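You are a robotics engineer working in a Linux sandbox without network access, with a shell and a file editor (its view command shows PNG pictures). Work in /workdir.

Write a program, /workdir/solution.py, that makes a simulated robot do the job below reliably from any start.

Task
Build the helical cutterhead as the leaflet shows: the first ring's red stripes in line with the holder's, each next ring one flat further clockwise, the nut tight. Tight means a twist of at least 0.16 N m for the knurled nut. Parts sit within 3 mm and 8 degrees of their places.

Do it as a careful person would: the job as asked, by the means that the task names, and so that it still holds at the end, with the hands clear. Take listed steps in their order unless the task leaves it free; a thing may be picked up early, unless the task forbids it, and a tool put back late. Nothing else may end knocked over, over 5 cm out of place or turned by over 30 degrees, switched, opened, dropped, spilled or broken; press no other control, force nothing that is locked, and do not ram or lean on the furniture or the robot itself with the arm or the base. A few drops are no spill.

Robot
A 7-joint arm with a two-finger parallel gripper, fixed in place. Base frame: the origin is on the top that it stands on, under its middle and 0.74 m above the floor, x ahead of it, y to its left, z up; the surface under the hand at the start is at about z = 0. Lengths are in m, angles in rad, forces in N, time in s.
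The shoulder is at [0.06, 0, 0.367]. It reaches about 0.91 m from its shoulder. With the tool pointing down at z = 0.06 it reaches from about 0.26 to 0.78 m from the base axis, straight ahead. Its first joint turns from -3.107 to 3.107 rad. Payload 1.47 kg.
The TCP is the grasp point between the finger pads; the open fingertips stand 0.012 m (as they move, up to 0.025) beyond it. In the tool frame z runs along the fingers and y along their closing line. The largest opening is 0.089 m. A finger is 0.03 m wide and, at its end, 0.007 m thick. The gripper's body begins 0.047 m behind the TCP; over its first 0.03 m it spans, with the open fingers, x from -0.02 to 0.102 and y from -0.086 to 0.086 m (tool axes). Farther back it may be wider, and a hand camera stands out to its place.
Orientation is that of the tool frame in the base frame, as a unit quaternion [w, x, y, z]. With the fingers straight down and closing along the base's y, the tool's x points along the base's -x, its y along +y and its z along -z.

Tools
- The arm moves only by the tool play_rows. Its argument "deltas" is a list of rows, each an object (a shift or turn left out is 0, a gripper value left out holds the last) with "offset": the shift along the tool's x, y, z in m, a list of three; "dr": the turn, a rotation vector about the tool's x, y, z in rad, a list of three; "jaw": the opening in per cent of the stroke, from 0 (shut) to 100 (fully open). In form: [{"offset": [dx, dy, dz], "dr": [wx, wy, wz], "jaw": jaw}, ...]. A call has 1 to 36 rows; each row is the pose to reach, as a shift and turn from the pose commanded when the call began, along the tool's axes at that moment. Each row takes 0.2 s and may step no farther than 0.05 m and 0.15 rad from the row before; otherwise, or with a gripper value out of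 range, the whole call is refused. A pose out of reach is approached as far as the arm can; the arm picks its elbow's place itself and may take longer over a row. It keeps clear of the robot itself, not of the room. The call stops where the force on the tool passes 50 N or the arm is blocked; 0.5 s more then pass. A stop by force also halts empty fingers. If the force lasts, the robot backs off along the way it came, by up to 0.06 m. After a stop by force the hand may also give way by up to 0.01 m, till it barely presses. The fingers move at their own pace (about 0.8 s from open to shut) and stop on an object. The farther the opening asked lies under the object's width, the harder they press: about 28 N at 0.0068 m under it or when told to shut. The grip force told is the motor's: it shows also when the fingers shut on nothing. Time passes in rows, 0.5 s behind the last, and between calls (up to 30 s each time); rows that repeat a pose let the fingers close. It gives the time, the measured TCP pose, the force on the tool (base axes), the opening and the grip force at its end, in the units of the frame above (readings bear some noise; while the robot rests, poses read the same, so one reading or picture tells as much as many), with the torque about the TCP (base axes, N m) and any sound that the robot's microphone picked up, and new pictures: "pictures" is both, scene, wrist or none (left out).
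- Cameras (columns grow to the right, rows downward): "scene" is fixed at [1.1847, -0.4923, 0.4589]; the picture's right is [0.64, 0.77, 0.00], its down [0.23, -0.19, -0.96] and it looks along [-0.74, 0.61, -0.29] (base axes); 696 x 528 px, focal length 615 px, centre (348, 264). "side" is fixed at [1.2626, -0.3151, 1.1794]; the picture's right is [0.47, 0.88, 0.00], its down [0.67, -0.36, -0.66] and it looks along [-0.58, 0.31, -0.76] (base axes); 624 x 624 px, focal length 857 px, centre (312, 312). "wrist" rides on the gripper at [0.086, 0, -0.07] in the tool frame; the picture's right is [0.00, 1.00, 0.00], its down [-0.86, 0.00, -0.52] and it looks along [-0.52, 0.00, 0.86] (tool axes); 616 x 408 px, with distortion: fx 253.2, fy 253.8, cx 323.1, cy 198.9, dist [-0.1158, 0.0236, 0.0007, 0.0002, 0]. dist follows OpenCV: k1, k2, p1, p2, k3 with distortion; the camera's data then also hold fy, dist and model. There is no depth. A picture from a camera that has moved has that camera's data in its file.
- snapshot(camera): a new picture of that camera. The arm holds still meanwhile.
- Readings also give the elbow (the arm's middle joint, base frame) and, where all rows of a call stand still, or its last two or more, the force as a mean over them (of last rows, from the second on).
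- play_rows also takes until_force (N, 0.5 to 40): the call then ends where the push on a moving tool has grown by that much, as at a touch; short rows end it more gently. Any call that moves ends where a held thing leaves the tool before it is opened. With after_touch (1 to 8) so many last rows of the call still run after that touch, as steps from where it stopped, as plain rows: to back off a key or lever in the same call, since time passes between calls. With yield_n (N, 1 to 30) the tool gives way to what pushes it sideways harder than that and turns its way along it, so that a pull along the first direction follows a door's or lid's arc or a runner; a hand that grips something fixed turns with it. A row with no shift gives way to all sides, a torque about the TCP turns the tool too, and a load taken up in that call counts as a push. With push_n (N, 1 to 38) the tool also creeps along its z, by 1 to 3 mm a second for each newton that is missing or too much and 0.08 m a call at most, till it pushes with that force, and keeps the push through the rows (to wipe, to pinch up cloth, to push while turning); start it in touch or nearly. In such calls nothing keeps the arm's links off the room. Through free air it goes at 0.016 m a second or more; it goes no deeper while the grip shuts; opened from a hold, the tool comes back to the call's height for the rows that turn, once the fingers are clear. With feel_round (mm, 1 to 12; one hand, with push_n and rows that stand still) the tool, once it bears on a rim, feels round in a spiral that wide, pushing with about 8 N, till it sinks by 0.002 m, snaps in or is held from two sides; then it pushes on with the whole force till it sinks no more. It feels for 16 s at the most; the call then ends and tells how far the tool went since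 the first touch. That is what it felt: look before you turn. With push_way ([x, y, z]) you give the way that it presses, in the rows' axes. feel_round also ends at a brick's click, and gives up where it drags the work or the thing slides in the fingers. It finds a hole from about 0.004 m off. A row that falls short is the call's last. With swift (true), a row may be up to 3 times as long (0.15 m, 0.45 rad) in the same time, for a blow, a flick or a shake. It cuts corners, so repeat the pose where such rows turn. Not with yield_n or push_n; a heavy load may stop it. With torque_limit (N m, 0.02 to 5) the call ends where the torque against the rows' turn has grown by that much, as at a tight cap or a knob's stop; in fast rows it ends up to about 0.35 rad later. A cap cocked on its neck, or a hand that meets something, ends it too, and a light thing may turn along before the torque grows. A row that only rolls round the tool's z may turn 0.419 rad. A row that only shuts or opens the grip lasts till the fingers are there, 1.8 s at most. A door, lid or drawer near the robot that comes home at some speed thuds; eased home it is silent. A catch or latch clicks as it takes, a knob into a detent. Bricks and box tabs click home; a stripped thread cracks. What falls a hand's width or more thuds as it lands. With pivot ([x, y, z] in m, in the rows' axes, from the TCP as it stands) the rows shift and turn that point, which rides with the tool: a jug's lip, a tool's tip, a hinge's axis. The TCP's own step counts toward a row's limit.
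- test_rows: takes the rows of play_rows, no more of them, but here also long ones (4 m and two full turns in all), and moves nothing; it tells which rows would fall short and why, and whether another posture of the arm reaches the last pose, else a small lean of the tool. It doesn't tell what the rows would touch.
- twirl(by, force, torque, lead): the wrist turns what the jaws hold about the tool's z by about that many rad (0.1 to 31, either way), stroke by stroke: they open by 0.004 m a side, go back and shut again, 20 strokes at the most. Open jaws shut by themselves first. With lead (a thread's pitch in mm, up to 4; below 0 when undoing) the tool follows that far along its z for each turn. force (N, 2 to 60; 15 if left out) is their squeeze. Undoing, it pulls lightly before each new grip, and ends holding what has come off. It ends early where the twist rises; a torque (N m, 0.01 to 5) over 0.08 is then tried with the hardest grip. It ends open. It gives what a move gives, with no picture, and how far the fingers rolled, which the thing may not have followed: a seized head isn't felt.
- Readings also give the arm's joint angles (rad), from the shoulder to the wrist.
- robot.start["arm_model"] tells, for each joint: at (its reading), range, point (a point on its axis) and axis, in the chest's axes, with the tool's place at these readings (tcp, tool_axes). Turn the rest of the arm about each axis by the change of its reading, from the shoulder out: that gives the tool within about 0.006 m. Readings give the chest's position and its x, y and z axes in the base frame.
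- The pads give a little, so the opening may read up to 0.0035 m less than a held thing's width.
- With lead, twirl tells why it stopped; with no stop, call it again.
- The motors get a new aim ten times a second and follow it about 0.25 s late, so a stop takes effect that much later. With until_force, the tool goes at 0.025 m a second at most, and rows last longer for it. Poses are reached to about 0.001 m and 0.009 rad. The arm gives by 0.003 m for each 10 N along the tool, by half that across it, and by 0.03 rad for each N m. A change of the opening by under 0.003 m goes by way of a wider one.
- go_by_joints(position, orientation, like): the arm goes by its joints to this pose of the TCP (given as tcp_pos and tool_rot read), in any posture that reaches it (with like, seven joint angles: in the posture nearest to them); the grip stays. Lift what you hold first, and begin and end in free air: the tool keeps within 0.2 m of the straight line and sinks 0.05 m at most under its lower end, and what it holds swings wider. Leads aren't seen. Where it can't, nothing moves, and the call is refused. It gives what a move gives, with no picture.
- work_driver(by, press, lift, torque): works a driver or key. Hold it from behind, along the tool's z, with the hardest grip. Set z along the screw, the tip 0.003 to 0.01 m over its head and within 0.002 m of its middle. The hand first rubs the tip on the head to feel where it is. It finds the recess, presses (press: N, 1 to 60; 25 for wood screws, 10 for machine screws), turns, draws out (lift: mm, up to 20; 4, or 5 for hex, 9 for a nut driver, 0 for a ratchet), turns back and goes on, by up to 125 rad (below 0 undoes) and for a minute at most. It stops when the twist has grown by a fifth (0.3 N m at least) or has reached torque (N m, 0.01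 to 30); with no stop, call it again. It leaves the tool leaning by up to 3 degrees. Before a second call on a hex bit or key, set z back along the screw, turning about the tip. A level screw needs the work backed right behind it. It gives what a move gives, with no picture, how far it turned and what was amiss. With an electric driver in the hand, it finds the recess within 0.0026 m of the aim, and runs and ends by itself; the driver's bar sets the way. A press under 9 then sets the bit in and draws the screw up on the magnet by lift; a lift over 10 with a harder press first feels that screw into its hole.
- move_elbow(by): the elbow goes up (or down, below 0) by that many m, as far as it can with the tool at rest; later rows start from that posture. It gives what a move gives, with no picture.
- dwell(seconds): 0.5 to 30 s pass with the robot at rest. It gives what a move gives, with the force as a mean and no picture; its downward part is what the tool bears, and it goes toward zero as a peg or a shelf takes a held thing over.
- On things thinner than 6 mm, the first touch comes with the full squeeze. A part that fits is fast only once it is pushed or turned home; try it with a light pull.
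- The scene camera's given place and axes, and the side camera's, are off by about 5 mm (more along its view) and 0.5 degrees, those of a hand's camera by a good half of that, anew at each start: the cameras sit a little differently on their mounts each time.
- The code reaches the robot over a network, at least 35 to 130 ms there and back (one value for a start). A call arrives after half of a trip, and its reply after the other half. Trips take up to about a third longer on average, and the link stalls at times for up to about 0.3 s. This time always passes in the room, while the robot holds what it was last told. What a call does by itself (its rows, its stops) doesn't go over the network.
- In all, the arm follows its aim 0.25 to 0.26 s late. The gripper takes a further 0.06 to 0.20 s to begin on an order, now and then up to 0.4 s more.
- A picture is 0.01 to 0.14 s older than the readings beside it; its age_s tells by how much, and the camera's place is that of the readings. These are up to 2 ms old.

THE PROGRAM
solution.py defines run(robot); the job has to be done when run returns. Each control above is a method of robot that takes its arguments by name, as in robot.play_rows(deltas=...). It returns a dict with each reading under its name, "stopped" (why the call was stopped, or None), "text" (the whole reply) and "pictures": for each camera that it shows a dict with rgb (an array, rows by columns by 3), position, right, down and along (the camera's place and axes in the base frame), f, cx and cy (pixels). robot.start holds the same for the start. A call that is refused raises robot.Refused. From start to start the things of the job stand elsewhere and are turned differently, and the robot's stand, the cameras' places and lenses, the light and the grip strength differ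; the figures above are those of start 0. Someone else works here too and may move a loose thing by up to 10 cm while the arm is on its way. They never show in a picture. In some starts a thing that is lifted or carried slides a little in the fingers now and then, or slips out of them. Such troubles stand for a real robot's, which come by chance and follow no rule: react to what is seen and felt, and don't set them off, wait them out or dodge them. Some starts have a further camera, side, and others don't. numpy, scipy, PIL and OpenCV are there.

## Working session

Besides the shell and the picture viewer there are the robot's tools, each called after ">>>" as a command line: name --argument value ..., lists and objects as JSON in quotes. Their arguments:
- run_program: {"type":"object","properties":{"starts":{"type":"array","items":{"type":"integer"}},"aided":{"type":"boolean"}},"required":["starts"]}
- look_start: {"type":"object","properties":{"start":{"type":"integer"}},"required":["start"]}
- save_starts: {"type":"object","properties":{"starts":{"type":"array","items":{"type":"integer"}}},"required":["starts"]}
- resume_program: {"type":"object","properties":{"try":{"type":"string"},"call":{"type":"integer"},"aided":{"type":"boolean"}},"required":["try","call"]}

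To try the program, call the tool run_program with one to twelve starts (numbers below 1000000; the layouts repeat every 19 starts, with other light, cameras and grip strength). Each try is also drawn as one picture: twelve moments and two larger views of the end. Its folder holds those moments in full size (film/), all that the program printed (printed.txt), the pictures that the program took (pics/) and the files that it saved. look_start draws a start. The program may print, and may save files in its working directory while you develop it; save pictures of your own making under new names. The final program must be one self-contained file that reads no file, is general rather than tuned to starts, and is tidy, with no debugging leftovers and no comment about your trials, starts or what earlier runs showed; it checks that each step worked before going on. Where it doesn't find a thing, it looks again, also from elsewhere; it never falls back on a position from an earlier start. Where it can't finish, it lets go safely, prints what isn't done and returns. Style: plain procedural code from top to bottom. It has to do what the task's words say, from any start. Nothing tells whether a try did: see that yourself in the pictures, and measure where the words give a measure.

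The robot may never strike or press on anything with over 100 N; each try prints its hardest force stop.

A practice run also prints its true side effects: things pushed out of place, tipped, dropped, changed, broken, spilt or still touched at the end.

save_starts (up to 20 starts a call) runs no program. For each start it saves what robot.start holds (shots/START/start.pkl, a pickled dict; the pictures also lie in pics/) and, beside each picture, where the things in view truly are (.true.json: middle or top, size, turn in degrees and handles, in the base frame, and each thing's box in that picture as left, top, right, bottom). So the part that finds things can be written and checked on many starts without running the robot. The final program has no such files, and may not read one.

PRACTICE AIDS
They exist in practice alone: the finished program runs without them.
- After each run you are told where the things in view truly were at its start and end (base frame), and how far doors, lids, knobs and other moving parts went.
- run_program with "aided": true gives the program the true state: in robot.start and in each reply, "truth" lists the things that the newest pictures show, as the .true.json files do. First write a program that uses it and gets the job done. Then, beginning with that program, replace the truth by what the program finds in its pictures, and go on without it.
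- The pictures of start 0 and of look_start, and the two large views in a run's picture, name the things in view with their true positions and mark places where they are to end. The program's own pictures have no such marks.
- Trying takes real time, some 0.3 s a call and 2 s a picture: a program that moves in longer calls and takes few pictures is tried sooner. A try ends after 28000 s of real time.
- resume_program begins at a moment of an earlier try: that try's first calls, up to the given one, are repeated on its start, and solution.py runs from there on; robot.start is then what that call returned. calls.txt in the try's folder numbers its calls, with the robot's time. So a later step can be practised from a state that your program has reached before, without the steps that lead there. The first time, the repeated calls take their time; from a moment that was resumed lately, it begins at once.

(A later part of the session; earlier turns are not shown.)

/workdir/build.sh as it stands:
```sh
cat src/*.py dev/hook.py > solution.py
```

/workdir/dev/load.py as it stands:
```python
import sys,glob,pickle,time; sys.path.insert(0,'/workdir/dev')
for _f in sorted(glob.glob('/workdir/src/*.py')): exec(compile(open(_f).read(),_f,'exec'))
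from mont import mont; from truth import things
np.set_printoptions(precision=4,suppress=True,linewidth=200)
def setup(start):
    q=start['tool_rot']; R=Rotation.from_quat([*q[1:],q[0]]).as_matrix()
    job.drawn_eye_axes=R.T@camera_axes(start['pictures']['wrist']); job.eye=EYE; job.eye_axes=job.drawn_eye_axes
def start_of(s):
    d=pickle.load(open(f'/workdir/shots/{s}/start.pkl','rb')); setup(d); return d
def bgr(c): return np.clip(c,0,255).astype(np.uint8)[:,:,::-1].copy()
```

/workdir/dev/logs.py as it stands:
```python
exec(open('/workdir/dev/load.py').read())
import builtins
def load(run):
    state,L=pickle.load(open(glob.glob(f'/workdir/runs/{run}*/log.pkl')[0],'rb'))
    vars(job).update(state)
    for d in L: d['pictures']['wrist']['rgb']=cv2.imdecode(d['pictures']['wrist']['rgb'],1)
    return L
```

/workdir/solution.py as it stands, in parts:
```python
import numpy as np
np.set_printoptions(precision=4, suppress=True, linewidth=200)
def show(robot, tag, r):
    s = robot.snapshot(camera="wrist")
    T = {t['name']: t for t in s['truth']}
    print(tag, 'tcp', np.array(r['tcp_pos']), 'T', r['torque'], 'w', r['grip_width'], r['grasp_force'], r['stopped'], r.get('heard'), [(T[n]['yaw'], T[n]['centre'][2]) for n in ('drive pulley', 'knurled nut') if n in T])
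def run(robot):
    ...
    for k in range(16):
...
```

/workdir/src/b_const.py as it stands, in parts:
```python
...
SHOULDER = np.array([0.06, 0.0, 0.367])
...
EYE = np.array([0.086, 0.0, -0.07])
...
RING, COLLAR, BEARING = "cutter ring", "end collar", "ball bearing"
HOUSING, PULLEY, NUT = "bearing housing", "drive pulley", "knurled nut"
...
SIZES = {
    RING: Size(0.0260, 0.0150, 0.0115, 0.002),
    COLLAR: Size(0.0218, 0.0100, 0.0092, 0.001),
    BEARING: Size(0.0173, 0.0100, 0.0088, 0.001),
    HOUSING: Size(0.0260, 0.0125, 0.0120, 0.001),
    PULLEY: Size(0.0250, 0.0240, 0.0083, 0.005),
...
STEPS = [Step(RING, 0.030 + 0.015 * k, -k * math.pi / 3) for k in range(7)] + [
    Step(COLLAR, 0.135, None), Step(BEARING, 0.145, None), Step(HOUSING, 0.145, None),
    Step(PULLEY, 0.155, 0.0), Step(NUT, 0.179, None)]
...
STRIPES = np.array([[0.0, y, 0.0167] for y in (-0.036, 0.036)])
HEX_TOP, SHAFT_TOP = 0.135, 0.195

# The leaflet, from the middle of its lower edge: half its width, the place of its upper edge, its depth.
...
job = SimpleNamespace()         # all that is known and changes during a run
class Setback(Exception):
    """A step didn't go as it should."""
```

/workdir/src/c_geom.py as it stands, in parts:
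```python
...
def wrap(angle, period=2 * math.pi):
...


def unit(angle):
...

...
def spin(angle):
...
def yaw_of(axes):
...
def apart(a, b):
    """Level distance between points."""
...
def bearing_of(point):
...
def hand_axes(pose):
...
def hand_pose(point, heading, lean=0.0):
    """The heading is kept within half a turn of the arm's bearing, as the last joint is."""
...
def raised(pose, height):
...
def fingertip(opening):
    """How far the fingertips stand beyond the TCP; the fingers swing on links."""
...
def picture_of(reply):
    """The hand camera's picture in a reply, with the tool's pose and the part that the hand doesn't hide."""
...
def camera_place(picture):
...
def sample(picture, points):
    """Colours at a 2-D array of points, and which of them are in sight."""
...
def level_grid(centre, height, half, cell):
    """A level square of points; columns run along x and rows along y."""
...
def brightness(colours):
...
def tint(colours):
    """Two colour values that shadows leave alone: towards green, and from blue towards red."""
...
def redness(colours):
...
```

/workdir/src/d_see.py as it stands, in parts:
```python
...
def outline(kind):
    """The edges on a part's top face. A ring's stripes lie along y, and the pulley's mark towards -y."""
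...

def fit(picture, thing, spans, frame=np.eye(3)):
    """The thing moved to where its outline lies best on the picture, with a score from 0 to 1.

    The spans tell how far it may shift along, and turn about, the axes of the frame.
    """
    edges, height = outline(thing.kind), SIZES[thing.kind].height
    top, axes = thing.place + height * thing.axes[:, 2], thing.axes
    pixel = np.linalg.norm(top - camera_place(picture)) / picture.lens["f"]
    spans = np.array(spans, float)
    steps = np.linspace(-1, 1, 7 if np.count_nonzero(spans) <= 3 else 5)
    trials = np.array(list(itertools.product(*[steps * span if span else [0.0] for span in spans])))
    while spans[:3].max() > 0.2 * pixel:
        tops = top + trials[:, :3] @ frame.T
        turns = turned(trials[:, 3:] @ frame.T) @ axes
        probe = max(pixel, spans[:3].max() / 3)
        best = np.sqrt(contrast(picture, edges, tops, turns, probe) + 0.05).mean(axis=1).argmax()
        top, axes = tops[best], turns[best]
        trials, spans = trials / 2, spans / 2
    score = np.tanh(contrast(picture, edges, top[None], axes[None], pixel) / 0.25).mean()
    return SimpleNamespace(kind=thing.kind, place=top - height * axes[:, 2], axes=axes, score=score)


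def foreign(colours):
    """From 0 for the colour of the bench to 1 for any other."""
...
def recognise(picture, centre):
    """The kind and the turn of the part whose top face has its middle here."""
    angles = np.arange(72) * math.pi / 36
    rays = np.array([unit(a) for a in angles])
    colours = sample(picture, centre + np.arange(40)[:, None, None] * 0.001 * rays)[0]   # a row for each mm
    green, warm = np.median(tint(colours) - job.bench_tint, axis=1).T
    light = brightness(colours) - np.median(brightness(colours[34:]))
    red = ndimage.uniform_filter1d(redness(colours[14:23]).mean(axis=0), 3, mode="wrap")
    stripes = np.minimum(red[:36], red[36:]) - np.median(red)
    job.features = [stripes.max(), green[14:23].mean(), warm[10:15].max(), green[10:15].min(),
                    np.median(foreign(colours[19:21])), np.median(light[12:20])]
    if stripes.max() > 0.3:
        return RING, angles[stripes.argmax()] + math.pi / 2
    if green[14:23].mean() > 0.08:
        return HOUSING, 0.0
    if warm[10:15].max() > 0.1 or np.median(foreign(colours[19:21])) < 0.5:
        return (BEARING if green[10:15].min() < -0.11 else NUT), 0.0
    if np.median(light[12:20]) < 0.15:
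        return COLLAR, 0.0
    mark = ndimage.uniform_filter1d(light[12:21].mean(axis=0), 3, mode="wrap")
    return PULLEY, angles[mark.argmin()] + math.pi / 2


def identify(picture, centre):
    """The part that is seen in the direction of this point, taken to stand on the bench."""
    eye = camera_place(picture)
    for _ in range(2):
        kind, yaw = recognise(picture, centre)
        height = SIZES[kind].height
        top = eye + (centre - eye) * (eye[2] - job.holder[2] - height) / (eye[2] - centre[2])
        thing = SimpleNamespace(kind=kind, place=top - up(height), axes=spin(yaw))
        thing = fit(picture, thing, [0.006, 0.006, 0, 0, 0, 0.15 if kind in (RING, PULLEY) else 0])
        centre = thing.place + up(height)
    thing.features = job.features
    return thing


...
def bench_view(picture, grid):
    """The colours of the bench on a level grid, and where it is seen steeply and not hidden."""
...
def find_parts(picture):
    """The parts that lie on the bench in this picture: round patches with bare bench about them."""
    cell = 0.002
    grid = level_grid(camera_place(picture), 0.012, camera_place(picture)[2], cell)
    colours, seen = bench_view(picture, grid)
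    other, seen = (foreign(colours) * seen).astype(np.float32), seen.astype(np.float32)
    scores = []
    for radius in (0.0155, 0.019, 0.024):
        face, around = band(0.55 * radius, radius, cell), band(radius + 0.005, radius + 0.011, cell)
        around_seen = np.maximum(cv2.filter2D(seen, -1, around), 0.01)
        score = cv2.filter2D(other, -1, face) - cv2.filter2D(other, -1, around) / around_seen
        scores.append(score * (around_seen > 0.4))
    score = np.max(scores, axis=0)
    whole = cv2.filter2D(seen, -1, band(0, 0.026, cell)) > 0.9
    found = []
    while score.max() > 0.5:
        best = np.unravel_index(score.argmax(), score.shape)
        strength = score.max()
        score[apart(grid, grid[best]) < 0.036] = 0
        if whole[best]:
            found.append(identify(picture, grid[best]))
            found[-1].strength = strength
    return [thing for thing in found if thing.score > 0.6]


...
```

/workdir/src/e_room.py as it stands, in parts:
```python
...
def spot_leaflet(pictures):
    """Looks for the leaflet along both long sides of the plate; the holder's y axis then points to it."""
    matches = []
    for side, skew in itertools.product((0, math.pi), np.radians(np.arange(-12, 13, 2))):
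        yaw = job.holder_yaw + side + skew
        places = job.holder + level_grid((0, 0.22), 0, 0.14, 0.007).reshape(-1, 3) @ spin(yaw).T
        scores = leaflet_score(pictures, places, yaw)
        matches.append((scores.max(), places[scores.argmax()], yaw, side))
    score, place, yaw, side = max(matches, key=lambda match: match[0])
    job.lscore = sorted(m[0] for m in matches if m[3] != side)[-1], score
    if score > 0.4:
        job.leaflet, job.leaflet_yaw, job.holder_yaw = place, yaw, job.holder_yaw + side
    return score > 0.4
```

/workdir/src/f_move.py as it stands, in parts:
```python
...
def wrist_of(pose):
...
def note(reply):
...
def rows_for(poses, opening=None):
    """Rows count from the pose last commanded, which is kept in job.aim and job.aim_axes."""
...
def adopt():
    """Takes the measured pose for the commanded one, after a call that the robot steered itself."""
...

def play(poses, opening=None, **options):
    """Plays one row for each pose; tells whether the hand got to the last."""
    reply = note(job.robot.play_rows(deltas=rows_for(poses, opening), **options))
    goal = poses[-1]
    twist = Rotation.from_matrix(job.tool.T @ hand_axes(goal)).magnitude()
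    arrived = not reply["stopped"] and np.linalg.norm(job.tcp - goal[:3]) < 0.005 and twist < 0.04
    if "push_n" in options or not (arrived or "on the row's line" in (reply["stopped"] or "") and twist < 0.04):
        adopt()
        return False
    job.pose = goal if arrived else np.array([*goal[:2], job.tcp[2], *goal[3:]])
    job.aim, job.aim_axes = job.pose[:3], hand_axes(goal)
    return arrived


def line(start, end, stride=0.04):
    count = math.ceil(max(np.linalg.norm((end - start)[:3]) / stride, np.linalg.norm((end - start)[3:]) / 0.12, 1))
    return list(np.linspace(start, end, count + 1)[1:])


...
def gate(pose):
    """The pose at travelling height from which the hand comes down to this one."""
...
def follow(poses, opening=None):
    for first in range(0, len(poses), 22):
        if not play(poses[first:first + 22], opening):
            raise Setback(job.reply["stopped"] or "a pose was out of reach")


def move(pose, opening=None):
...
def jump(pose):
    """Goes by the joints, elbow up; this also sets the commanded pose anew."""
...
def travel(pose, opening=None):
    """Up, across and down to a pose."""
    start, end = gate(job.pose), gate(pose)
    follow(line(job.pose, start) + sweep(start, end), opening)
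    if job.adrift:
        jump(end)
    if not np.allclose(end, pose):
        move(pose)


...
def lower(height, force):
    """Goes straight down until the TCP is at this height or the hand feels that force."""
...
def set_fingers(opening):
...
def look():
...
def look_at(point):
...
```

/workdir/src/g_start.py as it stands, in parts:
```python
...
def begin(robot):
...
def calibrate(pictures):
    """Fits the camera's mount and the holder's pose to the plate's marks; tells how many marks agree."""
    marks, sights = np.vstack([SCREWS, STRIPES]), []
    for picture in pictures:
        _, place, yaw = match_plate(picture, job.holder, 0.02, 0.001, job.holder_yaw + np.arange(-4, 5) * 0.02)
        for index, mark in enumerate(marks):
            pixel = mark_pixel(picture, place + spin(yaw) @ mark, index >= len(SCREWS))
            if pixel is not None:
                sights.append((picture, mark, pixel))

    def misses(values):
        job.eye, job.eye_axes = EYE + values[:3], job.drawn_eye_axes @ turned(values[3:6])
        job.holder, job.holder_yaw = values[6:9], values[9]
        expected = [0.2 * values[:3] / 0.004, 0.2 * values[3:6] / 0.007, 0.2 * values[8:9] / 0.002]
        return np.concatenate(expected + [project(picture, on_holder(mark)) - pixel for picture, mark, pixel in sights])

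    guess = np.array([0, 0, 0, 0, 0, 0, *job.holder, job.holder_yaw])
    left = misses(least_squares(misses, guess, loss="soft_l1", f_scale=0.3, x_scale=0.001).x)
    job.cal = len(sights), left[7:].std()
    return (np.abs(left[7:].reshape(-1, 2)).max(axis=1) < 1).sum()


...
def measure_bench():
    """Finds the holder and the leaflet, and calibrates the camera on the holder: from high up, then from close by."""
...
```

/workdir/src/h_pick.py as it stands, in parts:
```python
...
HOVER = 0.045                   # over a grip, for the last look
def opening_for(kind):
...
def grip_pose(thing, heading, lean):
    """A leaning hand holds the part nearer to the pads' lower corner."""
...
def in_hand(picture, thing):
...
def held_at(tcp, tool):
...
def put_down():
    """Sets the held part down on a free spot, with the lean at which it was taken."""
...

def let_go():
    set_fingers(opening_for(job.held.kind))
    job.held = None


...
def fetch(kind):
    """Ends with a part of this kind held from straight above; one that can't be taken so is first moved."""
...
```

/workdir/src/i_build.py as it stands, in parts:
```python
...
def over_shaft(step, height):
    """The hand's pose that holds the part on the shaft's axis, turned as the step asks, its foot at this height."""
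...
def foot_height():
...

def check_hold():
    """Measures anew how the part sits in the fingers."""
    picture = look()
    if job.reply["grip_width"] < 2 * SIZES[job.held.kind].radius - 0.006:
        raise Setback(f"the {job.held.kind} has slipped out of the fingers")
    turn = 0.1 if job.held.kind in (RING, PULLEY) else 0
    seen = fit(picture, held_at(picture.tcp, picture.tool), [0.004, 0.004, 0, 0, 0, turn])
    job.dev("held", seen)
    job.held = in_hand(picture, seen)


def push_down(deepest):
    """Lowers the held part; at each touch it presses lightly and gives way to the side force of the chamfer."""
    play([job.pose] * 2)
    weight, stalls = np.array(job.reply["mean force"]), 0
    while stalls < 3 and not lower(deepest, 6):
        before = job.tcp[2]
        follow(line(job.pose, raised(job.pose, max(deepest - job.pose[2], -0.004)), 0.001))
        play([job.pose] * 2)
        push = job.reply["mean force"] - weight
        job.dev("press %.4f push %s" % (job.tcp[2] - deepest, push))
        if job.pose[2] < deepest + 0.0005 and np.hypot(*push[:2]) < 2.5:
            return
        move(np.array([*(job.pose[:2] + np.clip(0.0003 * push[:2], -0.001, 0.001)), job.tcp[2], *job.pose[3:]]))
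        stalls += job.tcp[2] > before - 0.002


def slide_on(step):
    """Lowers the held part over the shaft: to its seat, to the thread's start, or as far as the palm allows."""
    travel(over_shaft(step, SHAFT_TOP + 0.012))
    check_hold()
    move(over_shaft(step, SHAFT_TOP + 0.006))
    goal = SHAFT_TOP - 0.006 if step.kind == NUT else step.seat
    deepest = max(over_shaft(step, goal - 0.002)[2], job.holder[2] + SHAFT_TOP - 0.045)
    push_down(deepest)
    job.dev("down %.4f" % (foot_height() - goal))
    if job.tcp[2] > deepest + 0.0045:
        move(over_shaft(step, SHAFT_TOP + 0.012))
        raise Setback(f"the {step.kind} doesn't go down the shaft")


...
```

View /workdir/view/show.png

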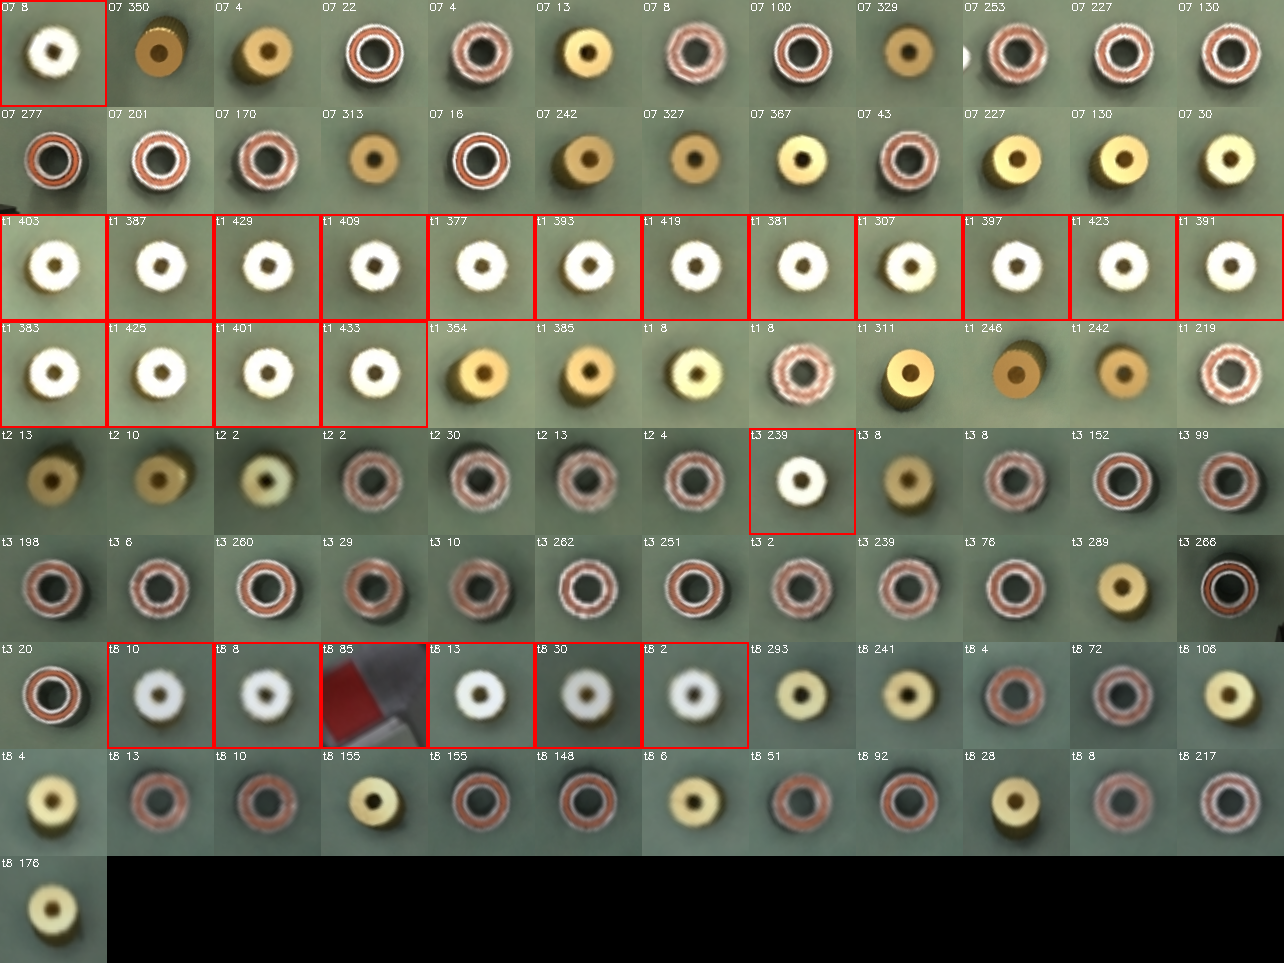

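```bash
cd /workdir; cat > dev/t8.py <<'E'
exec(open('/workdir/dev/logs.py').read())
np.set_printoptions(precision=2); rng=np.random.default_rng(0)
def feats(picture, centre):
    angles = np.arange(72) * math.pi / 36
    rays = np.array([unit(a) for a in angles])
    colours = sample(picture, centre + np.arange(40)[:, None, None] * 0.001 * rays)[0]   # a row for each mm
    green, warm = np.median(tint(colours) - job.bench_tint, axis=1).T
    light = brightness(colours) - np.median(brightness(colours[34:]))
    red = ndimage.uniform_filter1d(redness(colours[14:23]).mean(axis=0), 3, mode="wrap")
    stripes = np.minimum(red[:36], red[36:]) - np.median(red)
    return [stripes.max(), green[14:23].mean(), warm[10:15].max(), green[10:15].min(), np.median(foreign(colours[19:21])), np.median(light[12:20]),
            np.median(light[11:13])-np.median(light[7]), np.median(light[10:13])-np.median(light[6:8]), (green[10:15]-0.5*warm[10:15]).min()]
F={}
for run in sys.argv[1:]:
    L=load(run)
    for d in L:
        p=None
        if d['held']: continue
        for t in d.get('truth',[]):
            if t['name'] in SIZES and t['centre'][2]<0.02:
                p=p or picture_of(d); c=np.array([*t['centre'][:2],SIZES[t['name']].height]); eye=camera_place(p)
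                g=level_grid(c,c[2],0.026,0.002); job.stack=d['stack']; col,seen=bench_view(p,g)
                if seen.mean()>0.9:
                    F.setdefault(t['name'],[]).append(feats(p,c+[*rng.uniform(-.001,.001,2),0]))
for k,v in F.items():
    v=np.array(v); print(k,len(v)); print(np.percentile(v,[0,2,50,98,100],axis=0))
E
python3 dev/t8.py 007 010_start1 010_start2 010_start3 010_start8
```

```text
cutter ring 344
[[ 0.65 -0.17 -0.02 -0.17  1.    0.03  0.24  0.11 -0.18]
 [ 0.71 -0.17 -0.01 -0.17  1.    0.06  0.38  0.21 -0.17]
 [ 0.91 -0.16  0.01 -0.16  1.    0.38  0.66  0.45 -0.16]
 [ 1.23 -0.15  0.05 -0.15  1.    0.65  0.95  0.69 -0.15]
 [ 1.33 -0.14  0.08 -0.15  1.    0.72  1.37  0.83 -0.13]]
end collar 64
[[-0.   -0.16 -0.02 -0.18  1.   -0.54  0.2   0.14 -0.17]
 [-0.   -0.16 -0.02 -0.18  1.   -0.53  0.21  0.21 -0.17]
 [ 0.   -0.15 -0.01 -0.17  1.   -0.32  0.47  0.44 -0.16]
 [ 0.01 -0.14  0.   -0.16  1.   -0.08  1.06  1.03 -0.16]
 [ 0.01 -0.14  0.02 -0.16  1.   -0.01  1.28  1.14 -0.15]]
ball bearing 57
[[-0.   -0.1   0.13 -0.24  0.   -0.08  0.46  0.57 -0.47]
 [-0.   -0.1   0.14 -0.24  0.   -0.03  0.48  0.58 -0.46]
 [-0.   -0.09  0.25 -0.22  0.    0.1   0.76  0.95 -0.35]
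 [ 0.01 -0.08  0.48 -0.2   0.22  0.21  1.15  1.32 -0.27]
 [ 0.02 -0.07  0.49 -0.2   0.24  0.23  1.18  1.34 -0.27]]
bearing housing 87
[[ 0.05  0.11 -0.04  0.07  0.84 -0.31  0.09 -0.03  0.09]
 [ 0.05  0.12 -0.03  0.08  1.   -0.11  0.11 -0.02  0.09]
 [ 0.09  0.17 -0.01  0.14  1.   -0.01  0.29  0.16  0.14]
 [ 0.15  0.22  0.    0.18  1.    0.05  0.68  0.48  0.19]
 [ 0.17  0.23  0.02  0.18  1.    0.05  0.76  0.5   0.19]]
knurled nut 61
[[-0.   -0.03 -0.03 -0.15  0.   -0.17 -0.05 -0.03 -0.15]
 [-0.   -0.03 -0.03 -0.14  0.   -0.16 -0.03  0.   -0.14]
 [ 0.    0.    0.17 -0.02  0.   -0.04  0.    0.03 -0.11]
 [ 0.01  0.01  0.29  0.01  0.    0.16  0.05  0.11 -0.06]
 [ 0.01  0.02  0.32  0.02  0.18  0.18  0.08  0.11 -0.05]]
drive pulley 55
[[-0.   -0.14 -0.03 -0.14  0.95  0.43  0.39  0.48 -0.15]
 [-0.   -0.14 -0.03 -0.14  0.98  0.44  0.39  0.53 -0.15]
 [ 0.   -0.14  0.01 -0.14  1.    0.73  0.69  0.94 -0.14]
 [ 0.02 -0.11  0.03 -0.11  1.    0.82  1.08  1.28 -0.1 ]
 [ 0.03 -0.11  0.04 -0.11  1.    0.83  1.17  1.3  -0.1 ]]
```

```bash
cd /workdir; cat > dev/ed.py <<'E'
def sub(f,a,b):
    f='/workdir/'+f; s=open(f).read(); assert s.count(a)==1,(f,a,s.count(a)); open(f,'w').write(s.replace(a,b))
def between(f,a,b,new):
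    f='/workdir/'+f; s=open(f).read(); assert s.count(a)==1,(f,a,s.count(a)); i=s.index(a); j=s.index(b,i+1) if b else len(s); open(f,'w').write(s[:i]+new+s[j:])
E
python3 - <<'E'
exec(open('dev/ed.py').read())
sub('src/d_see.py','''    job.features = [stripes.max(), green[14:23].mean(), warm[10:15].max(), green[10:15].min(),
                    np.median(foreign(colours[19:21])), np.median(light[12:20])]
''','')
sub('src/d_see.py','''        return (BEARING if green[10:15].min() < -0.11 else NUT), 0.0
''','''        wide_bore = np.median(light[10:13]) - np.median(light[6:8]) > 0.3
        return (BEARING if wide_bore else NUT), 0.0
''')
sub('src/d_see.py','''    thing.features = job.features
''','')
sub('src/d_see.py','''        strength = score.max()
''','')
sub('src/d_see.py','''            found[-1].strength = strength
''','')
sub('src/e_room.py','''    job.lscore = sorted(m[0] for m in matches if m[3] != side)[-1], score
''','''    job.dev("leaflet %.2f" % score)
''')
sub('src/g_start.py','''    job.cal = len(sights), left[7:].std()
''','''    job.dev("calibrated %d %.2f" % (len(sights), left[7:].std()))
''')
E
cat > dev/t9.py <<'E'
exec(open('/workdir/dev/logs.py').read())
def on_shaft(picture, step):
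    axes = spin(job.holder_yaw + (step.turn or 0.0))
    spans = [0, 0, 0.006, 0, 0, 0 if step.turn is None else 0.2]
    fits = [fit(picture, SimpleNamespace(kind=step.kind, place=job.holder + up(height), axes=axes), spans)
            for height in np.arange(step.seat, SHAFT_TOP + 0.001, 0.01)]
    part = max(fits, key=lambda part: part.score)
    kind, yaw = recognise(picture, part.place + up(SIZES[step.kind].height))
    return '%5.1f sc %.2f (seat %.2f) %-7s %4.0f'%((part.place[2]-job.holder[2]-step.seat)*1000, part.score, fits[0].score, kind[-7:], np.degrees(wrap(yaw-yaw_of(axes),math.pi)) if kind in (RING,PULLEY) else 0)
for run in sys.argv[1:]:
    L=load(run); S=[d for d in L if any(t=='seat' for t,_ in d['tags'])]
    for i,d in enumerate(S):
        if i in (0,3,5) or i>5: p=picture_of(d); print(run[-6:],i,on_shaft(p,STEPS[i]),' | next:',on_shaft(p,STEPS[i+1]) if i<11 else '')
E
python3 dev/t9.py 007 010_start1 010_start3 010_start8
```

```text
007 0   0.6 sc 0.78 (seat 0.78) er ring    0  | next:  47.4 sc 0.47 (seat 0.41)  pulley  -55
007 3   0.8 sc 0.84 (seat 0.84) er ring    0  | next:  25.2 sc 0.50 (seat 0.48)  collar    0
007 5   1.1 sc 0.83 (seat 0.83) er ring    0  | next:  20.1 sc 0.53 (seat 0.50)  collar    0
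007 6   0.4 sc 0.84 (seat 0.84) er ring    0  | next:  -6.9 sc 0.54 (seat 0.54) er ring    0
007 7   0.2 sc 0.68 (seat 0.68)  collar    0  | next:   9.6 sc 0.43 (seat 0.42)  collar    0
007 8  -0.4 sc 0.86 (seat 0.86) led nut    0  | next:  -1.6 sc 0.52 (seat 0.52) led nut    0
007 9   0.8 sc 0.80 (seat 0.80) housing    0  | next:  -0.4 sc 0.41 (seat 0.41) led nut    0
007 10   0.3 sc 0.89 (seat 0.89)  pulley    0  | next:   0.3 sc 0.44 (seat 0.44)  pulley  -40
007 11   0.9 sc 0.93 (seat 0.93) led nut    0  | next: 
start1 0  -1.0 sc 0.82 (seat 0.82) er ring   -0  | next:  31.1 sc 0.50 (seat 0.43)  collar    0
start1 3   0.4 sc 0.81 (seat 0.81) er ring   -0  | next:  -6.4 sc 0.52 (seat 0.52) er ring   60
start1 5   0.1 sc 0.86 (seat 0.86) er ring   -0  | next:  -2.6 sc 0.50 (seat 0.50)  collar    0
start1 6   0.3 sc 0.88 (seat 0.88) er ring   -0  | next:  -6.8 sc 0.51 (seat 0.51) er ring   -0
start1 7   0.7 sc 0.66 (seat 0.66)  collar    0  | next:   6.3 sc 0.39 (seat 0.39)  collar    0
start1 8  -0.6 sc 0.86 (seat 0.86) led nut    0  | next:  -2.5 sc 0.54 (seat 0.54) led nut    0
start1 9   0.5 sc 0.81 (seat 0.81) housing    0  | next:  -1.0 sc 0.43 (seat 0.43) led nut    0
start1 10  -0.5 sc 0.83 (seat 0.83)  collar    0  | next:  -1.6 sc 0.40 (seat 0.40)  collar    0
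start3 0   0.4 sc 0.79 (seat 0.79) er ring   -0  | next:  30.3 sc 0.49 (seat 0.45)  collar    0
start3 3   0.4 sc 0.85 (seat 0.85) er ring   -0  | next:  -2.8 sc 0.52 (seat 0.52) er ring   60
start3 5   0.0 sc 0.85 (seat 0.85) er ring   -0  | next:  -3.3 sc 0.59 (seat 0.59)  collar    0
start3 6  -0.4 sc 0.87 (seat 0.87) er ring   -0  | next:  -4.5 sc 0.50 (seat 0.50) er ring   -0
start3 7  -1.1 sc 0.66 (seat 0.66)  collar    0  | next:   4.8 sc 0.42 (seat 0.42)  collar    0
start3 8  -0.3 sc 0.86 (seat 0.86) led nut    0  | next:  -1.9 sc 0.54 (seat 0.54) led nut    0
start3 9   0.8 sc 0.79 (seat 0.79) housing    0  | next:  -0.9 sc 0.42 (seat 0.42) led nut    0
start8 0  -0.1 sc 0.82 (seat 0.82) er ring    0  | next:  30.6 sc 0.46 (seat 0.46)  collar    0
start8 3  -0.2 sc 0.85 (seat 0.85) er ring    0  | next: -10.3 sc 0.52 (seat 0.52) er ring   60
start8 5   0.2 sc 0.83 (seat 0.83) er ring    0  | next:  -3.9 sc 0.49 (seat 0.49)  collar    0
start8 6  -0.6 sc 0.88 (seat 0.88) er ring    0  | next:  -3.9 sc 0.52 (seat 0.52) er ring    0
start8 7  -0.9 sc 0.70 (seat 0.70)  collar    0  | next:   6.3 sc 0.43 (seat 0.43)  collar    0
start8 8  -0.5 sc 0.87 (seat 0.87) bearing    0  | next:  -2.4 sc 0.56 (seat 0.56) bearing    0
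start8 9   0.1 sc 0.75 (seat 0.75) housing    0  | next:  -1.2 sc 0.38 (seat 0.37) led nut    0
start8 10   0.7 sc 0.77 (seat 0.77)  pulley    0  | next:   0.4 sc 0.46 (seat 0.46)  pulley   25
start8 11   0.3 sc 0.90 (seat 0.90) led nut    0  | next: 
```

```bash
cd /workdir; python3 - <<'E'
exec(open('dev/ed.py').read())
sub('src/d_see.py','''def fit(picture, thing, spans, frame=np.eye(3)):''','''def fit(picture, thing, spans, frame=np.eye(3), shown=slice(None)):''')
sub('src/d_see.py','''    edges, height = outline(thing.kind), SIZES[thing.kind].height''','''    edges, height = outline(thing.kind)[shown], SIZES[thing.kind].height''')
sub('dev/t9.py','''axes=axes), spans)''','''axes=axes), spans, shown=shown)''')
sub('dev/t9.py','''    fits = [''','''    edges = outline(step.kind)[:, :2] @ axes[:, :2].T
    ahead, aside, _ = (edges @ picture.tool).T
    shown = (np.hypot(ahead, aside) > SIZES[step.kind].bore + 0.002) & ((ahead > 0) | (np.abs(aside) > 0.013))
    fits = [''')
E
python3 dev/t9.py 007 010_start1 010_start3 010_start8 | cut -c1-100
```

```text
007 0   0.6 sc 0.95 (seat 0.95) er ring    0  | next:  31.6 sc 0.63 (seat 0.49)  collar    0
007 3   0.8 sc 0.94 (seat 0.94) er ring    0  | next:  21.2 sc 0.65 (seat 0.46)  collar    0
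007 5   1.1 sc 0.94 (seat 0.94) er ring    0  | next:  19.7 sc 0.71 (seat 0.60)  collar    0
007 6   0.3 sc 0.96 (seat 0.96) er ring    0  | next:  -1.5 sc 0.49 (seat 0.49) er ring    0
007 7   0.3 sc 0.86 (seat 0.86)  collar    0  | next:   7.1 sc 0.44 (seat 0.44)  collar    0
007 8  -0.3 sc 1.00 (seat 1.00) led nut    0  | next:  -8.4 sc 0.35 (seat 0.35) led nut    0
007 9   0.8 sc 0.83 (seat 0.69) housing    0  | next:  15.3 sc 0.25 (seat 0.23) led nut    0
007 10   0.2 sc 0.95 (seat 0.95)  pulley    0  | next:   5.1 sc 0.37 (seat 0.37) led nut    0
007 11   0.9 sc 0.90 (seat 0.90) led nut    0  | next: 
start1 0  -1.0 sc 0.97 (seat 0.97) er ring   -0  | next:  31.3 sc 0.61 (seat 0.52)  collar    0
start1 3   0.5 sc 0.91 (seat 0.91) er ring   -0  | next:  21.2 sc 0.57 (seat 0.48)  collar    0
start1 5  -0.2 sc 0.97 (seat 0.97) er ring   -0  | next:  17.1 sc 0.64 (seat 0.46)  collar    0
start1 6   0.4 sc 0.97 (seat 0.97) er ring   -0  | next:  -2.1 sc 0.48 (seat 0.48) er ring   -0
start1 7   1.0 sc 0.82 (seat 0.82)  collar    0  | next:   6.2 sc 0.42 (seat 0.42)  collar    0
start1 8  -0.3 sc 0.99 (seat 0.99) led nut    0  | next:  -9.7 sc 0.37 (seat 0.37) led nut    0
start1 9   0.5 sc 0.83 (seat 0.83) housing    0  | next:  10.9 sc 0.23 (seat 0.22) led nut    0
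start1 10  -0.5 sc 0.88 (seat 0.88)  collar    0  | next:  14.5 sc 0.37 (seat 0.33)  collar    0
start3 0   0.4 sc 0.97 (seat 0.97) er ring   -0  | next:  30.9 sc 0.67 (seat 0.47)  collar    0
start3 3   0.3 sc 0.93 (seat 0.93) er ring   -0  | next:  18.1 sc 0.62 (seat 0.51)  collar    0
start3 5  -0.2 sc 0.97 (seat 0.97) er ring   -0  | next:  18.3 sc 0.63 (seat 0.55)  collar    0
start3 6  -0.4 sc 0.94 (seat 0.94) er ring   -0  | next:  -1.1 sc 0.47 (seat 0.47) er ring   -0
start3 7  -0.5 sc 0.82 (seat 0.82)  collar    0  | next:   6.0 sc 0.45 (seat 0.45)  collar    0
start3 8  -0.3 sc 0.99 (seat 0.99) led nut    0  | next:  54.1 sc 0.37 (seat 0.30) led nut    0
start3 9   1.0 sc 0.82 (seat 0.82) housing    0  | next:   8.0 sc 0.27 (seat 0.27) led nut    0
start8 0  -0.6 sc 0.94 (seat 0.94) er ring    0  | next:  31.3 sc 0.59 (seat 0.51)  collar    0
start8 3  -0.4 sc 0.92 (seat 0.92) er ring    0  | next:  23.0 sc 0.57 (seat 0.55)  collar    0
start8 5  -0.1 sc 0.94 (seat 0.94) er ring    0  | next:  18.4 sc 0.63 (seat 0.43)  collar    0
start8 6  -1.0 sc 0.95 (seat 0.95) er ring    0  | next:  -2.4 sc 0.50 (seat 0.50) er ring    0
start8 7  -0.4 sc 0.86 (seat 0.86)  collar    0  | next:   6.1 sc 0.46 (seat 0.46)  collar    0
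start8 8  -0.5 sc 0.99 (seat 0.99) bearing    0  | next:  46.2 sc 0.36 (seat 0.33) led nut    0
start8 9   0.8 sc 0.74 (seat 0.66) housing    0  | next:  15.4 sc 0.32 (seat 0.27) led nut    0
start8 10   1.0 sc 0.81 (seat 0.81)  pulley    0  | next:   4.8 sc 0.35 (seat 0.35) led nut    0
start8 11   1.1 sc 0.86 (seat 0.86) led nut    0  | next: 
```

```bash
cd /workdir; python3 - <<'E'
exec(open('dev/ed.py').read())
between('src/f_move.py','def play(','def line(','''def play(poses, opening=None, **options):
    """Plays one row for each pose; false if a touch ended a descent early."""
    reply = note(job.robot.play_rows(deltas=rows_for(poses, opening), **options))
    goal, stop = poses[-1], reply["stopped"] or ""
    job.dev("track", goal)
    twist = Rotation.from_matrix(job.tool.T @ hand_axes(goal)).magnitude()
    if "on the row's line" in stop:
        goal = np.array([*goal[:2], job.tcp[2], *goal[3:]])
    elif stop or "out of reach" in reply["text"] or np.linalg.norm(job.tcp - goal[:3]) > 0.012 or twist > 0.08:
        adopt()
        raise Setback(stop or "a pose was out of reach")
    job.pose, job.aim, job.aim_axes = goal, goal[:3], hand_axes(goal)
    return not stop


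''')
sub('src/f_move.py','''        if not play(poses[first:first + 22], opening):
            raise Setback(job.reply["stopped"] or "a pose was out of reach")
''','''        play(poses[first:first + 22], opening)
''')
sub('src/f_move.py','''    if job.adrift:
        jump(end)
''','''    if abs((job.reply["elbow"] - SHOULDER) @ unit(bearing_of(wrist_of(end)) + math.pi / 2)) > 0.06:
        job.dev("elbow %s" % job.reply["joint angles"])
        note(job.robot.move_elbow(by=0.3))
        job.dev("elbow %s %s" % (job.reply["joint angles"], job.reply["text"].split("\\n")[-1]))
    if job.adrift:
        jump(end)
''')
sub('src/f_move.py','''"""Up, across and down to a pose."""''','''"""Up, across and down to a pose; an elbow that has wandered to the side is raised on the way."""''')
sub('src/h_pick.py','''def let_go():
    set_fingers(opening_for(job.held.kind))
    job.held = None
''','''def holding():
    return job.held is not None and job.reply["grip_width"] > 2 * SIZES[job.held.kind].radius - 0.006


def let_go():
    set_fingers(opening_for(job.held.kind))
    job.held = None
''')
between('src/i_build.py','def check_hold(',None,'''def check_hold():
    """Measures anew how the part sits in the fingers; it may have slid towards their tips."""
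    picture = look()
    if not holding():
        raise Setback(f"the {job.held.kind} has slipped out of the fingers")
    turn = 0.1 if job.held.kind in (RING, PULLEY) else 0
    seen = fit(picture, held_at(picture.tcp, picture.tool), [0, 0.001, 0.009, 0, 0, turn], picture.tool)
    job.dev("held", seen)
    job.held = in_hand(picture, seen)


def push_down(deepest):
    """Lowers the held part; at each touch it presses lightly and gives way to the side force of the chamfer."""
    play([job.pose] * 2)
    weight, stalls = np.array(job.reply["mean force"]), 0
    while stalls < 3 and not lower(deepest, 6):
        before = job.tcp[2]
        follow(line(job.pose, raised(job.pose, max(deepest - job.pose[2], -0.004)), 0.001))
        play([job.pose] * 2)
        push = job.reply["mean force"] - weight
        job.dev("press %.4f push %s" % (job.tcp[2] - deepest, push))
        if job.pose[2] < deepest + 0.0005 and np.hypot(*push[:2]) < 2.5:
            return
        move(np.array([*(job.pose[:2] + np.clip(0.0003 * push[:2], -0.001, 0.001)), job.tcp[2], *job.pose[3:]]))
        stalls += job.tcp[2] > before - 0.002


def slide_on(step):
    """Lowers the held part over the shaft: to its seat, to the thread's start, or as far as the palm allows."""
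    goal = THREAD_START if step.kind == NUT else step.seat
    push_down(max(over_shaft(step, goal - 0.002)[2], job.holder[2] + PALM_CLEAR))
    job.dev("down %.4f" % (foot_height() - goal))
    if foot_height() > max(goal + 0.003, SHAFT_TOP - 0.012):
        raise Setback(f"the {step.kind} doesn't go on the shaft")


def tighten():
    """Runs the nut down until the twist rises, and tries it once more. The fingertips keep off the pulley."""
    tight = 0
    for _ in range(10):
        reply = note(job.robot.twirl(by=12, force=15, torque=NUT_TWIST, lead=1.5))
        adopt()
        job.dev("twirl %s %s" % (reply["fingers rolled"], reply["stopped"]))
        tight = tight + 1 if "twist" in (reply["stopped"] or "") else 0
        if tight == 2:
            return
        height = STEPS[-1].seat + 0.006 + fingertip(2 * SIZES[NUT].radius)
        move(np.array([*(job.holder + up(height)), *job.pose[3:]]))
    raise Setback("the nut doesn't get tight")


def on_shaft(step):
    """Looks from over the shaft for the step's part: on its seat, higher up, or None."""
    size, axes = SIZES[step.kind], spin(job.holder_yaw + (step.turn or 0.0))
    heading = job.pose[3] if step.kind != RING else yaw_of(axes)
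    heading = bearing_of(job.holder) + wrap(heading - bearing_of(job.holder), math.pi if step.kind == RING else 2 * math.pi)
    move(raised(job.pose, max(OVERLOOK - job.pose[2], 0)))
    move(hand_pose(job.holder + up(OVERLOOK), heading))
    picture = look()
    ahead, aside, _ = (outline(step.kind)[:, :2] @ axes[:, :2].T @ picture.tool).T
    shown = (np.hypot(ahead, aside) > size.bore + 0.002) & ((ahead > 0) | (np.abs(aside) > 0.013))
    guesses = [SimpleNamespace(kind=step.kind, place=job.holder + up(height), axes=axes)
               for height in np.arange(step.seat, SHAFT_TOP, 0.005)]
    spans = [0, 0, 0.004, 0, 0, 0 if step.turn is None else 0.2]
    part = max((fit(picture, guess, spans, shown=shown) for guess in guesses), key=lambda part: part.score)
    job.dev("seat", part)
    kind, yaw = recognise(picture, part.place + up(size.height))
    striped = kind == RING and abs(wrap(yaw - yaw_of(part.axes), math.pi)) < 0.25
    return part if part.score > 0.6 and (striped or step.kind != RING) else None


def seated(step, part):
    return (part is not None and abs(part.place[2] - job.holder[2] - step.seat) < 0.003
            and (step.turn is None or abs(wrap(yaw_of(part.axes) - job.holder_yaw - step.turn)) < math.radians(7)))


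def take_on_shaft(part):
    """Takes hold of a part that has stayed on the shaft."""
    size = SIZES[part.kind]
    pose = grip_pose(part, job.pose[3], 0.0)
    pose[2] = max(pose[2] + 0.002, job.holder[2] + PALM_CLEAR)
    if pose[2] - fingertip(2 * size.radius) > part.place[2] + size.height - 0.004:
        raise Setback(f"the {part.kind} hangs too low on the shaft to be gripped")
    set_fingers(opening_for(part.kind))
    lower(pose[2], 8)
    set_fingers(0.0)
    job.held = in_hand(job, part)
    if not holding():
        raise Setback(f"the fingers didn't close on the {part.kind}")


def recover(step):
    """Gets the hand empty and clear after a setback, and looks; gives the step's part if that is on the shaft."""
    place, at_shaft = job.tcp, apart(job.tcp, job.holder) < 0.02
    if holding() and not (at_shaft and foot_height() < THREAD_START + 0.001):
        put_down()
        return None
    job.held = None
    set_fingers(max(job.reply["grip_width"] + 0.008, opening_for(step.kind) if at_shaft else 0.04))
    part = on_shaft(step) if at_shaft else None
    if part is None:
        move(raised(job.pose, HOVER))
        look_at(place)
    return part


def mount(step):
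    """Fits the step's part; after a setback it goes on from what it then sees."""
    for attempt in range(12):
        try:
            part = recover(step) if attempt else None
            if part is None:
                fetch(step.kind)
                travel(over_shaft(step, SHAFT_TOP + 0.018))
                check_hold()
                move(over_shaft(step, SHAFT_TOP + 0.006))
            elif seated(step, part) and step.kind != NUT:
                return
            else:
                take_on_shaft(part)
            if part is None or step.kind != NUT:
                slide_on(step)
            if step.kind == NUT:
                tighten()
            let_go()
            if seated(step, on_shaft(step)):
                return
            raise Setback(f"the {step.kind} isn't seen on its seat")
        except Setback as setback:
            print(f"Setback: {setback}.")
            job.dev("setback")
    raise Setback(f"the {step.kind} couldn't be fitted")


def withdraw():
    """Leaves the hand empty and high over the work."""
    try:
        if holding():
            put_down()
    except Setback:
        travel(over_shaft(STEPS[0], SHAFT_TOP + 0.1))
    move(gate(job.pose))


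def run(robot):
    begin(robot)
    done = 0
    try:
        measure_bench()
        job.dev("bench")
        for step in STEPS:
            mount(step)
            job.stack, done = step.seat + SIZES[step.kind].height, done + 1
        print("The cutterhead is built.")
    except (Setback, robot.Refused) as setback:
        print(f"Stopped: {setback}. Not done: {', '.join(step.kind for step in STEPS[done:])}.")
    withdraw()
''')
sub('src/b_const.py','''HEX_TOP, SHAFT_TOP = 0.135, 0.195
''','''THREAD_START, SHAFT_TOP = 0.189, 0.195
PALM_CLEAR, OVERLOOK = 0.150, 0.240     # the TCP's heights on the shaft's axis: the lowest, and for a look
NUT_TWIST = 0.25
''')
E
grep -n HEX_TOP src/*; cat > dev/hook.py <<'E'


# ================================================================ development only
import pickle, time, traceback, copy
np.set_printoptions(precision=1, suppress=True, linewidth=200)
_LOG = []; _OUT = []; _TRACK = []
def _p(*a): _OUT.append(' '.join(str(x) for x in a))
_print = print
def print(*a): _p(*a); _print(*[str(x)[:110] for x in a])
class _Robot:
    def __init__(self, robot):
        self.r = robot; self.start = robot.start; self.Refused = robot.Refused; self.n = 0; self.last = None
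    def __getattr__(self, name):
        def call(**kw):
            self.n += 1
            r = getattr(self.r, name)(**kw)
            if name != 'test_rows':
                if r.get('stopped') and "row's line" not in r['stopped']: _p('   [%d %.0fs] %s: %s' % (self.n, r.get('time_s', 0), name, r['stopped'][:200]))
                for l in r['text'].split('\n'):
                    if any(w in l for w in ('heard', 'out of reach', 'felt')): _p('   [%d] text: %s' % (self.n, l[:200]), r.get('joint angles'))
            elif 'fall short' in r['text']: _p('   [%d] test: %s' % (self.n, r['text'][:300]))
            if r.get('pictures'):
                d = {k: v for k, v in r.items() if k != 'text'}; d['pictures'] = {'wrist': dict(r['pictures']['wrist'])}
                d['pictures']['wrist']['rgb'] = cv2.imencode('.png', d['pictures']['wrist']['rgb'])[1]
                d['n'] = self.n; d['stack'] = job.stack; d['held'] = copy.deepcopy(job.held); d['tags'] = []
                _LOG.append(d); self.last = d
            return r
        return call
def _state(): return copy.deepcopy({k: v for k, v in vars(job).items() if k not in ('robot', 'dev', 'reply', 'map')})
def _dev(tag, thing=None):
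    rb = job.robot; head = '[%d %.0fs] %s' % (rb.n, job.reply['time_s'], tag)
    if tag == 'track':
        e = job.tcp - thing[:3]; tw = Rotation.from_matrix(job.tool.T @ hand_axes(thing)).magnitude()
        if not job.reply['stopped']:
            _TRACK.append((rb.n, *e, tw, *thing, *job.reply['joint angles']))
            if np.linalg.norm(e) > 0.005 or tw > 0.04: _p(head, e * 1000, '%.3f' % tw, job.reply['joint angles'])
    elif tag == 'bench':
        _p(head, 'holder', job.holder * 1000, '%.1f' % math.degrees(job.holder_yaw), 'eye', (job.eye - EYE) * 1000, 'leaflet', (job.leaflet - job.holder) @ spin(job.holder_yaw) * 1000, len(job.things))
    elif thing is None:
        _p(head, 'F', np.array(job.reply['force']), 'w %.4f' % job.reply['grip_width'])
    else:
        rb.last['tags'].append((tag, copy.deepcopy(thing))); text = ''
        T = [t for t in rb.last.get('truth', []) if t['name'] == thing.kind]
        if T:
            mid = thing.place + thing.axes[:, 2] * (0.014 if thing.kind == HOUSING else SIZES[thing.kind].height) / 2
            t = min(T, key=lambda t: np.linalg.norm(t['centre'] - mid))
            text = 'err %s tilt %s' % ((mid - t['centre']) * 1000, t['tilt'])
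            if thing.kind in (RING, PULLEY): text += ' yaw %.1f' % wrap(math.degrees(yaw_of(thing.axes)) - t['yaw'], 180 if thing.kind == RING else 360)
        _p(head, thing.kind, thing.place * 1000, 'yaw %.0f' % math.degrees(yaw_of(thing.axes)), 'score %.2f' % thing.score, 'rel %.2f lean %.2f' % (job.pose[3] - bearing_of(job.pose), job.pose[4]), text)
job.dev = _dev
_run = run
def run(robot):
    t0 = time.time(); c0 = time.process_time()
    try: _run(_Robot(robot))
    except Exception: _p(traceback.format_exc()); _print(traceback.format_exc()[-900:])
    print('real %.0f s, cpu %.0f s, robot %.0f s, calls %d' % (time.time() - t0, time.process_time() - c0, job.reply['time_s'], job.robot.n))
    state = {k: v for k, v in vars(job).items() if k not in ('robot', 'dev', 'reply')}; state['track'] = np.array(_TRACK)
    pickle.dump((state, _LOG), open('log.pkl', 'wb')); open('dev.txt', 'w').write('\n'.join(_OUT) + '\n')
E
sh build.sh; python3 -c "import ast;ast.parse(open('solution.py').read())"; df -h /workdir | tail -1; du -sh runs/010_start8/*
```

```text
/dev/vda        252G  1.9G   80G   3% /
8.0K	runs/010_start8/calls.txt
2.8M	runs/010_start8/film
1.4M	runs/010_start8/film.png
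22M	runs/010_start8/log.pkl
23M	runs/010_start8/pics
12K	runs/010_start8/printed.txt
52K	runs/010_start8/solution.py
```

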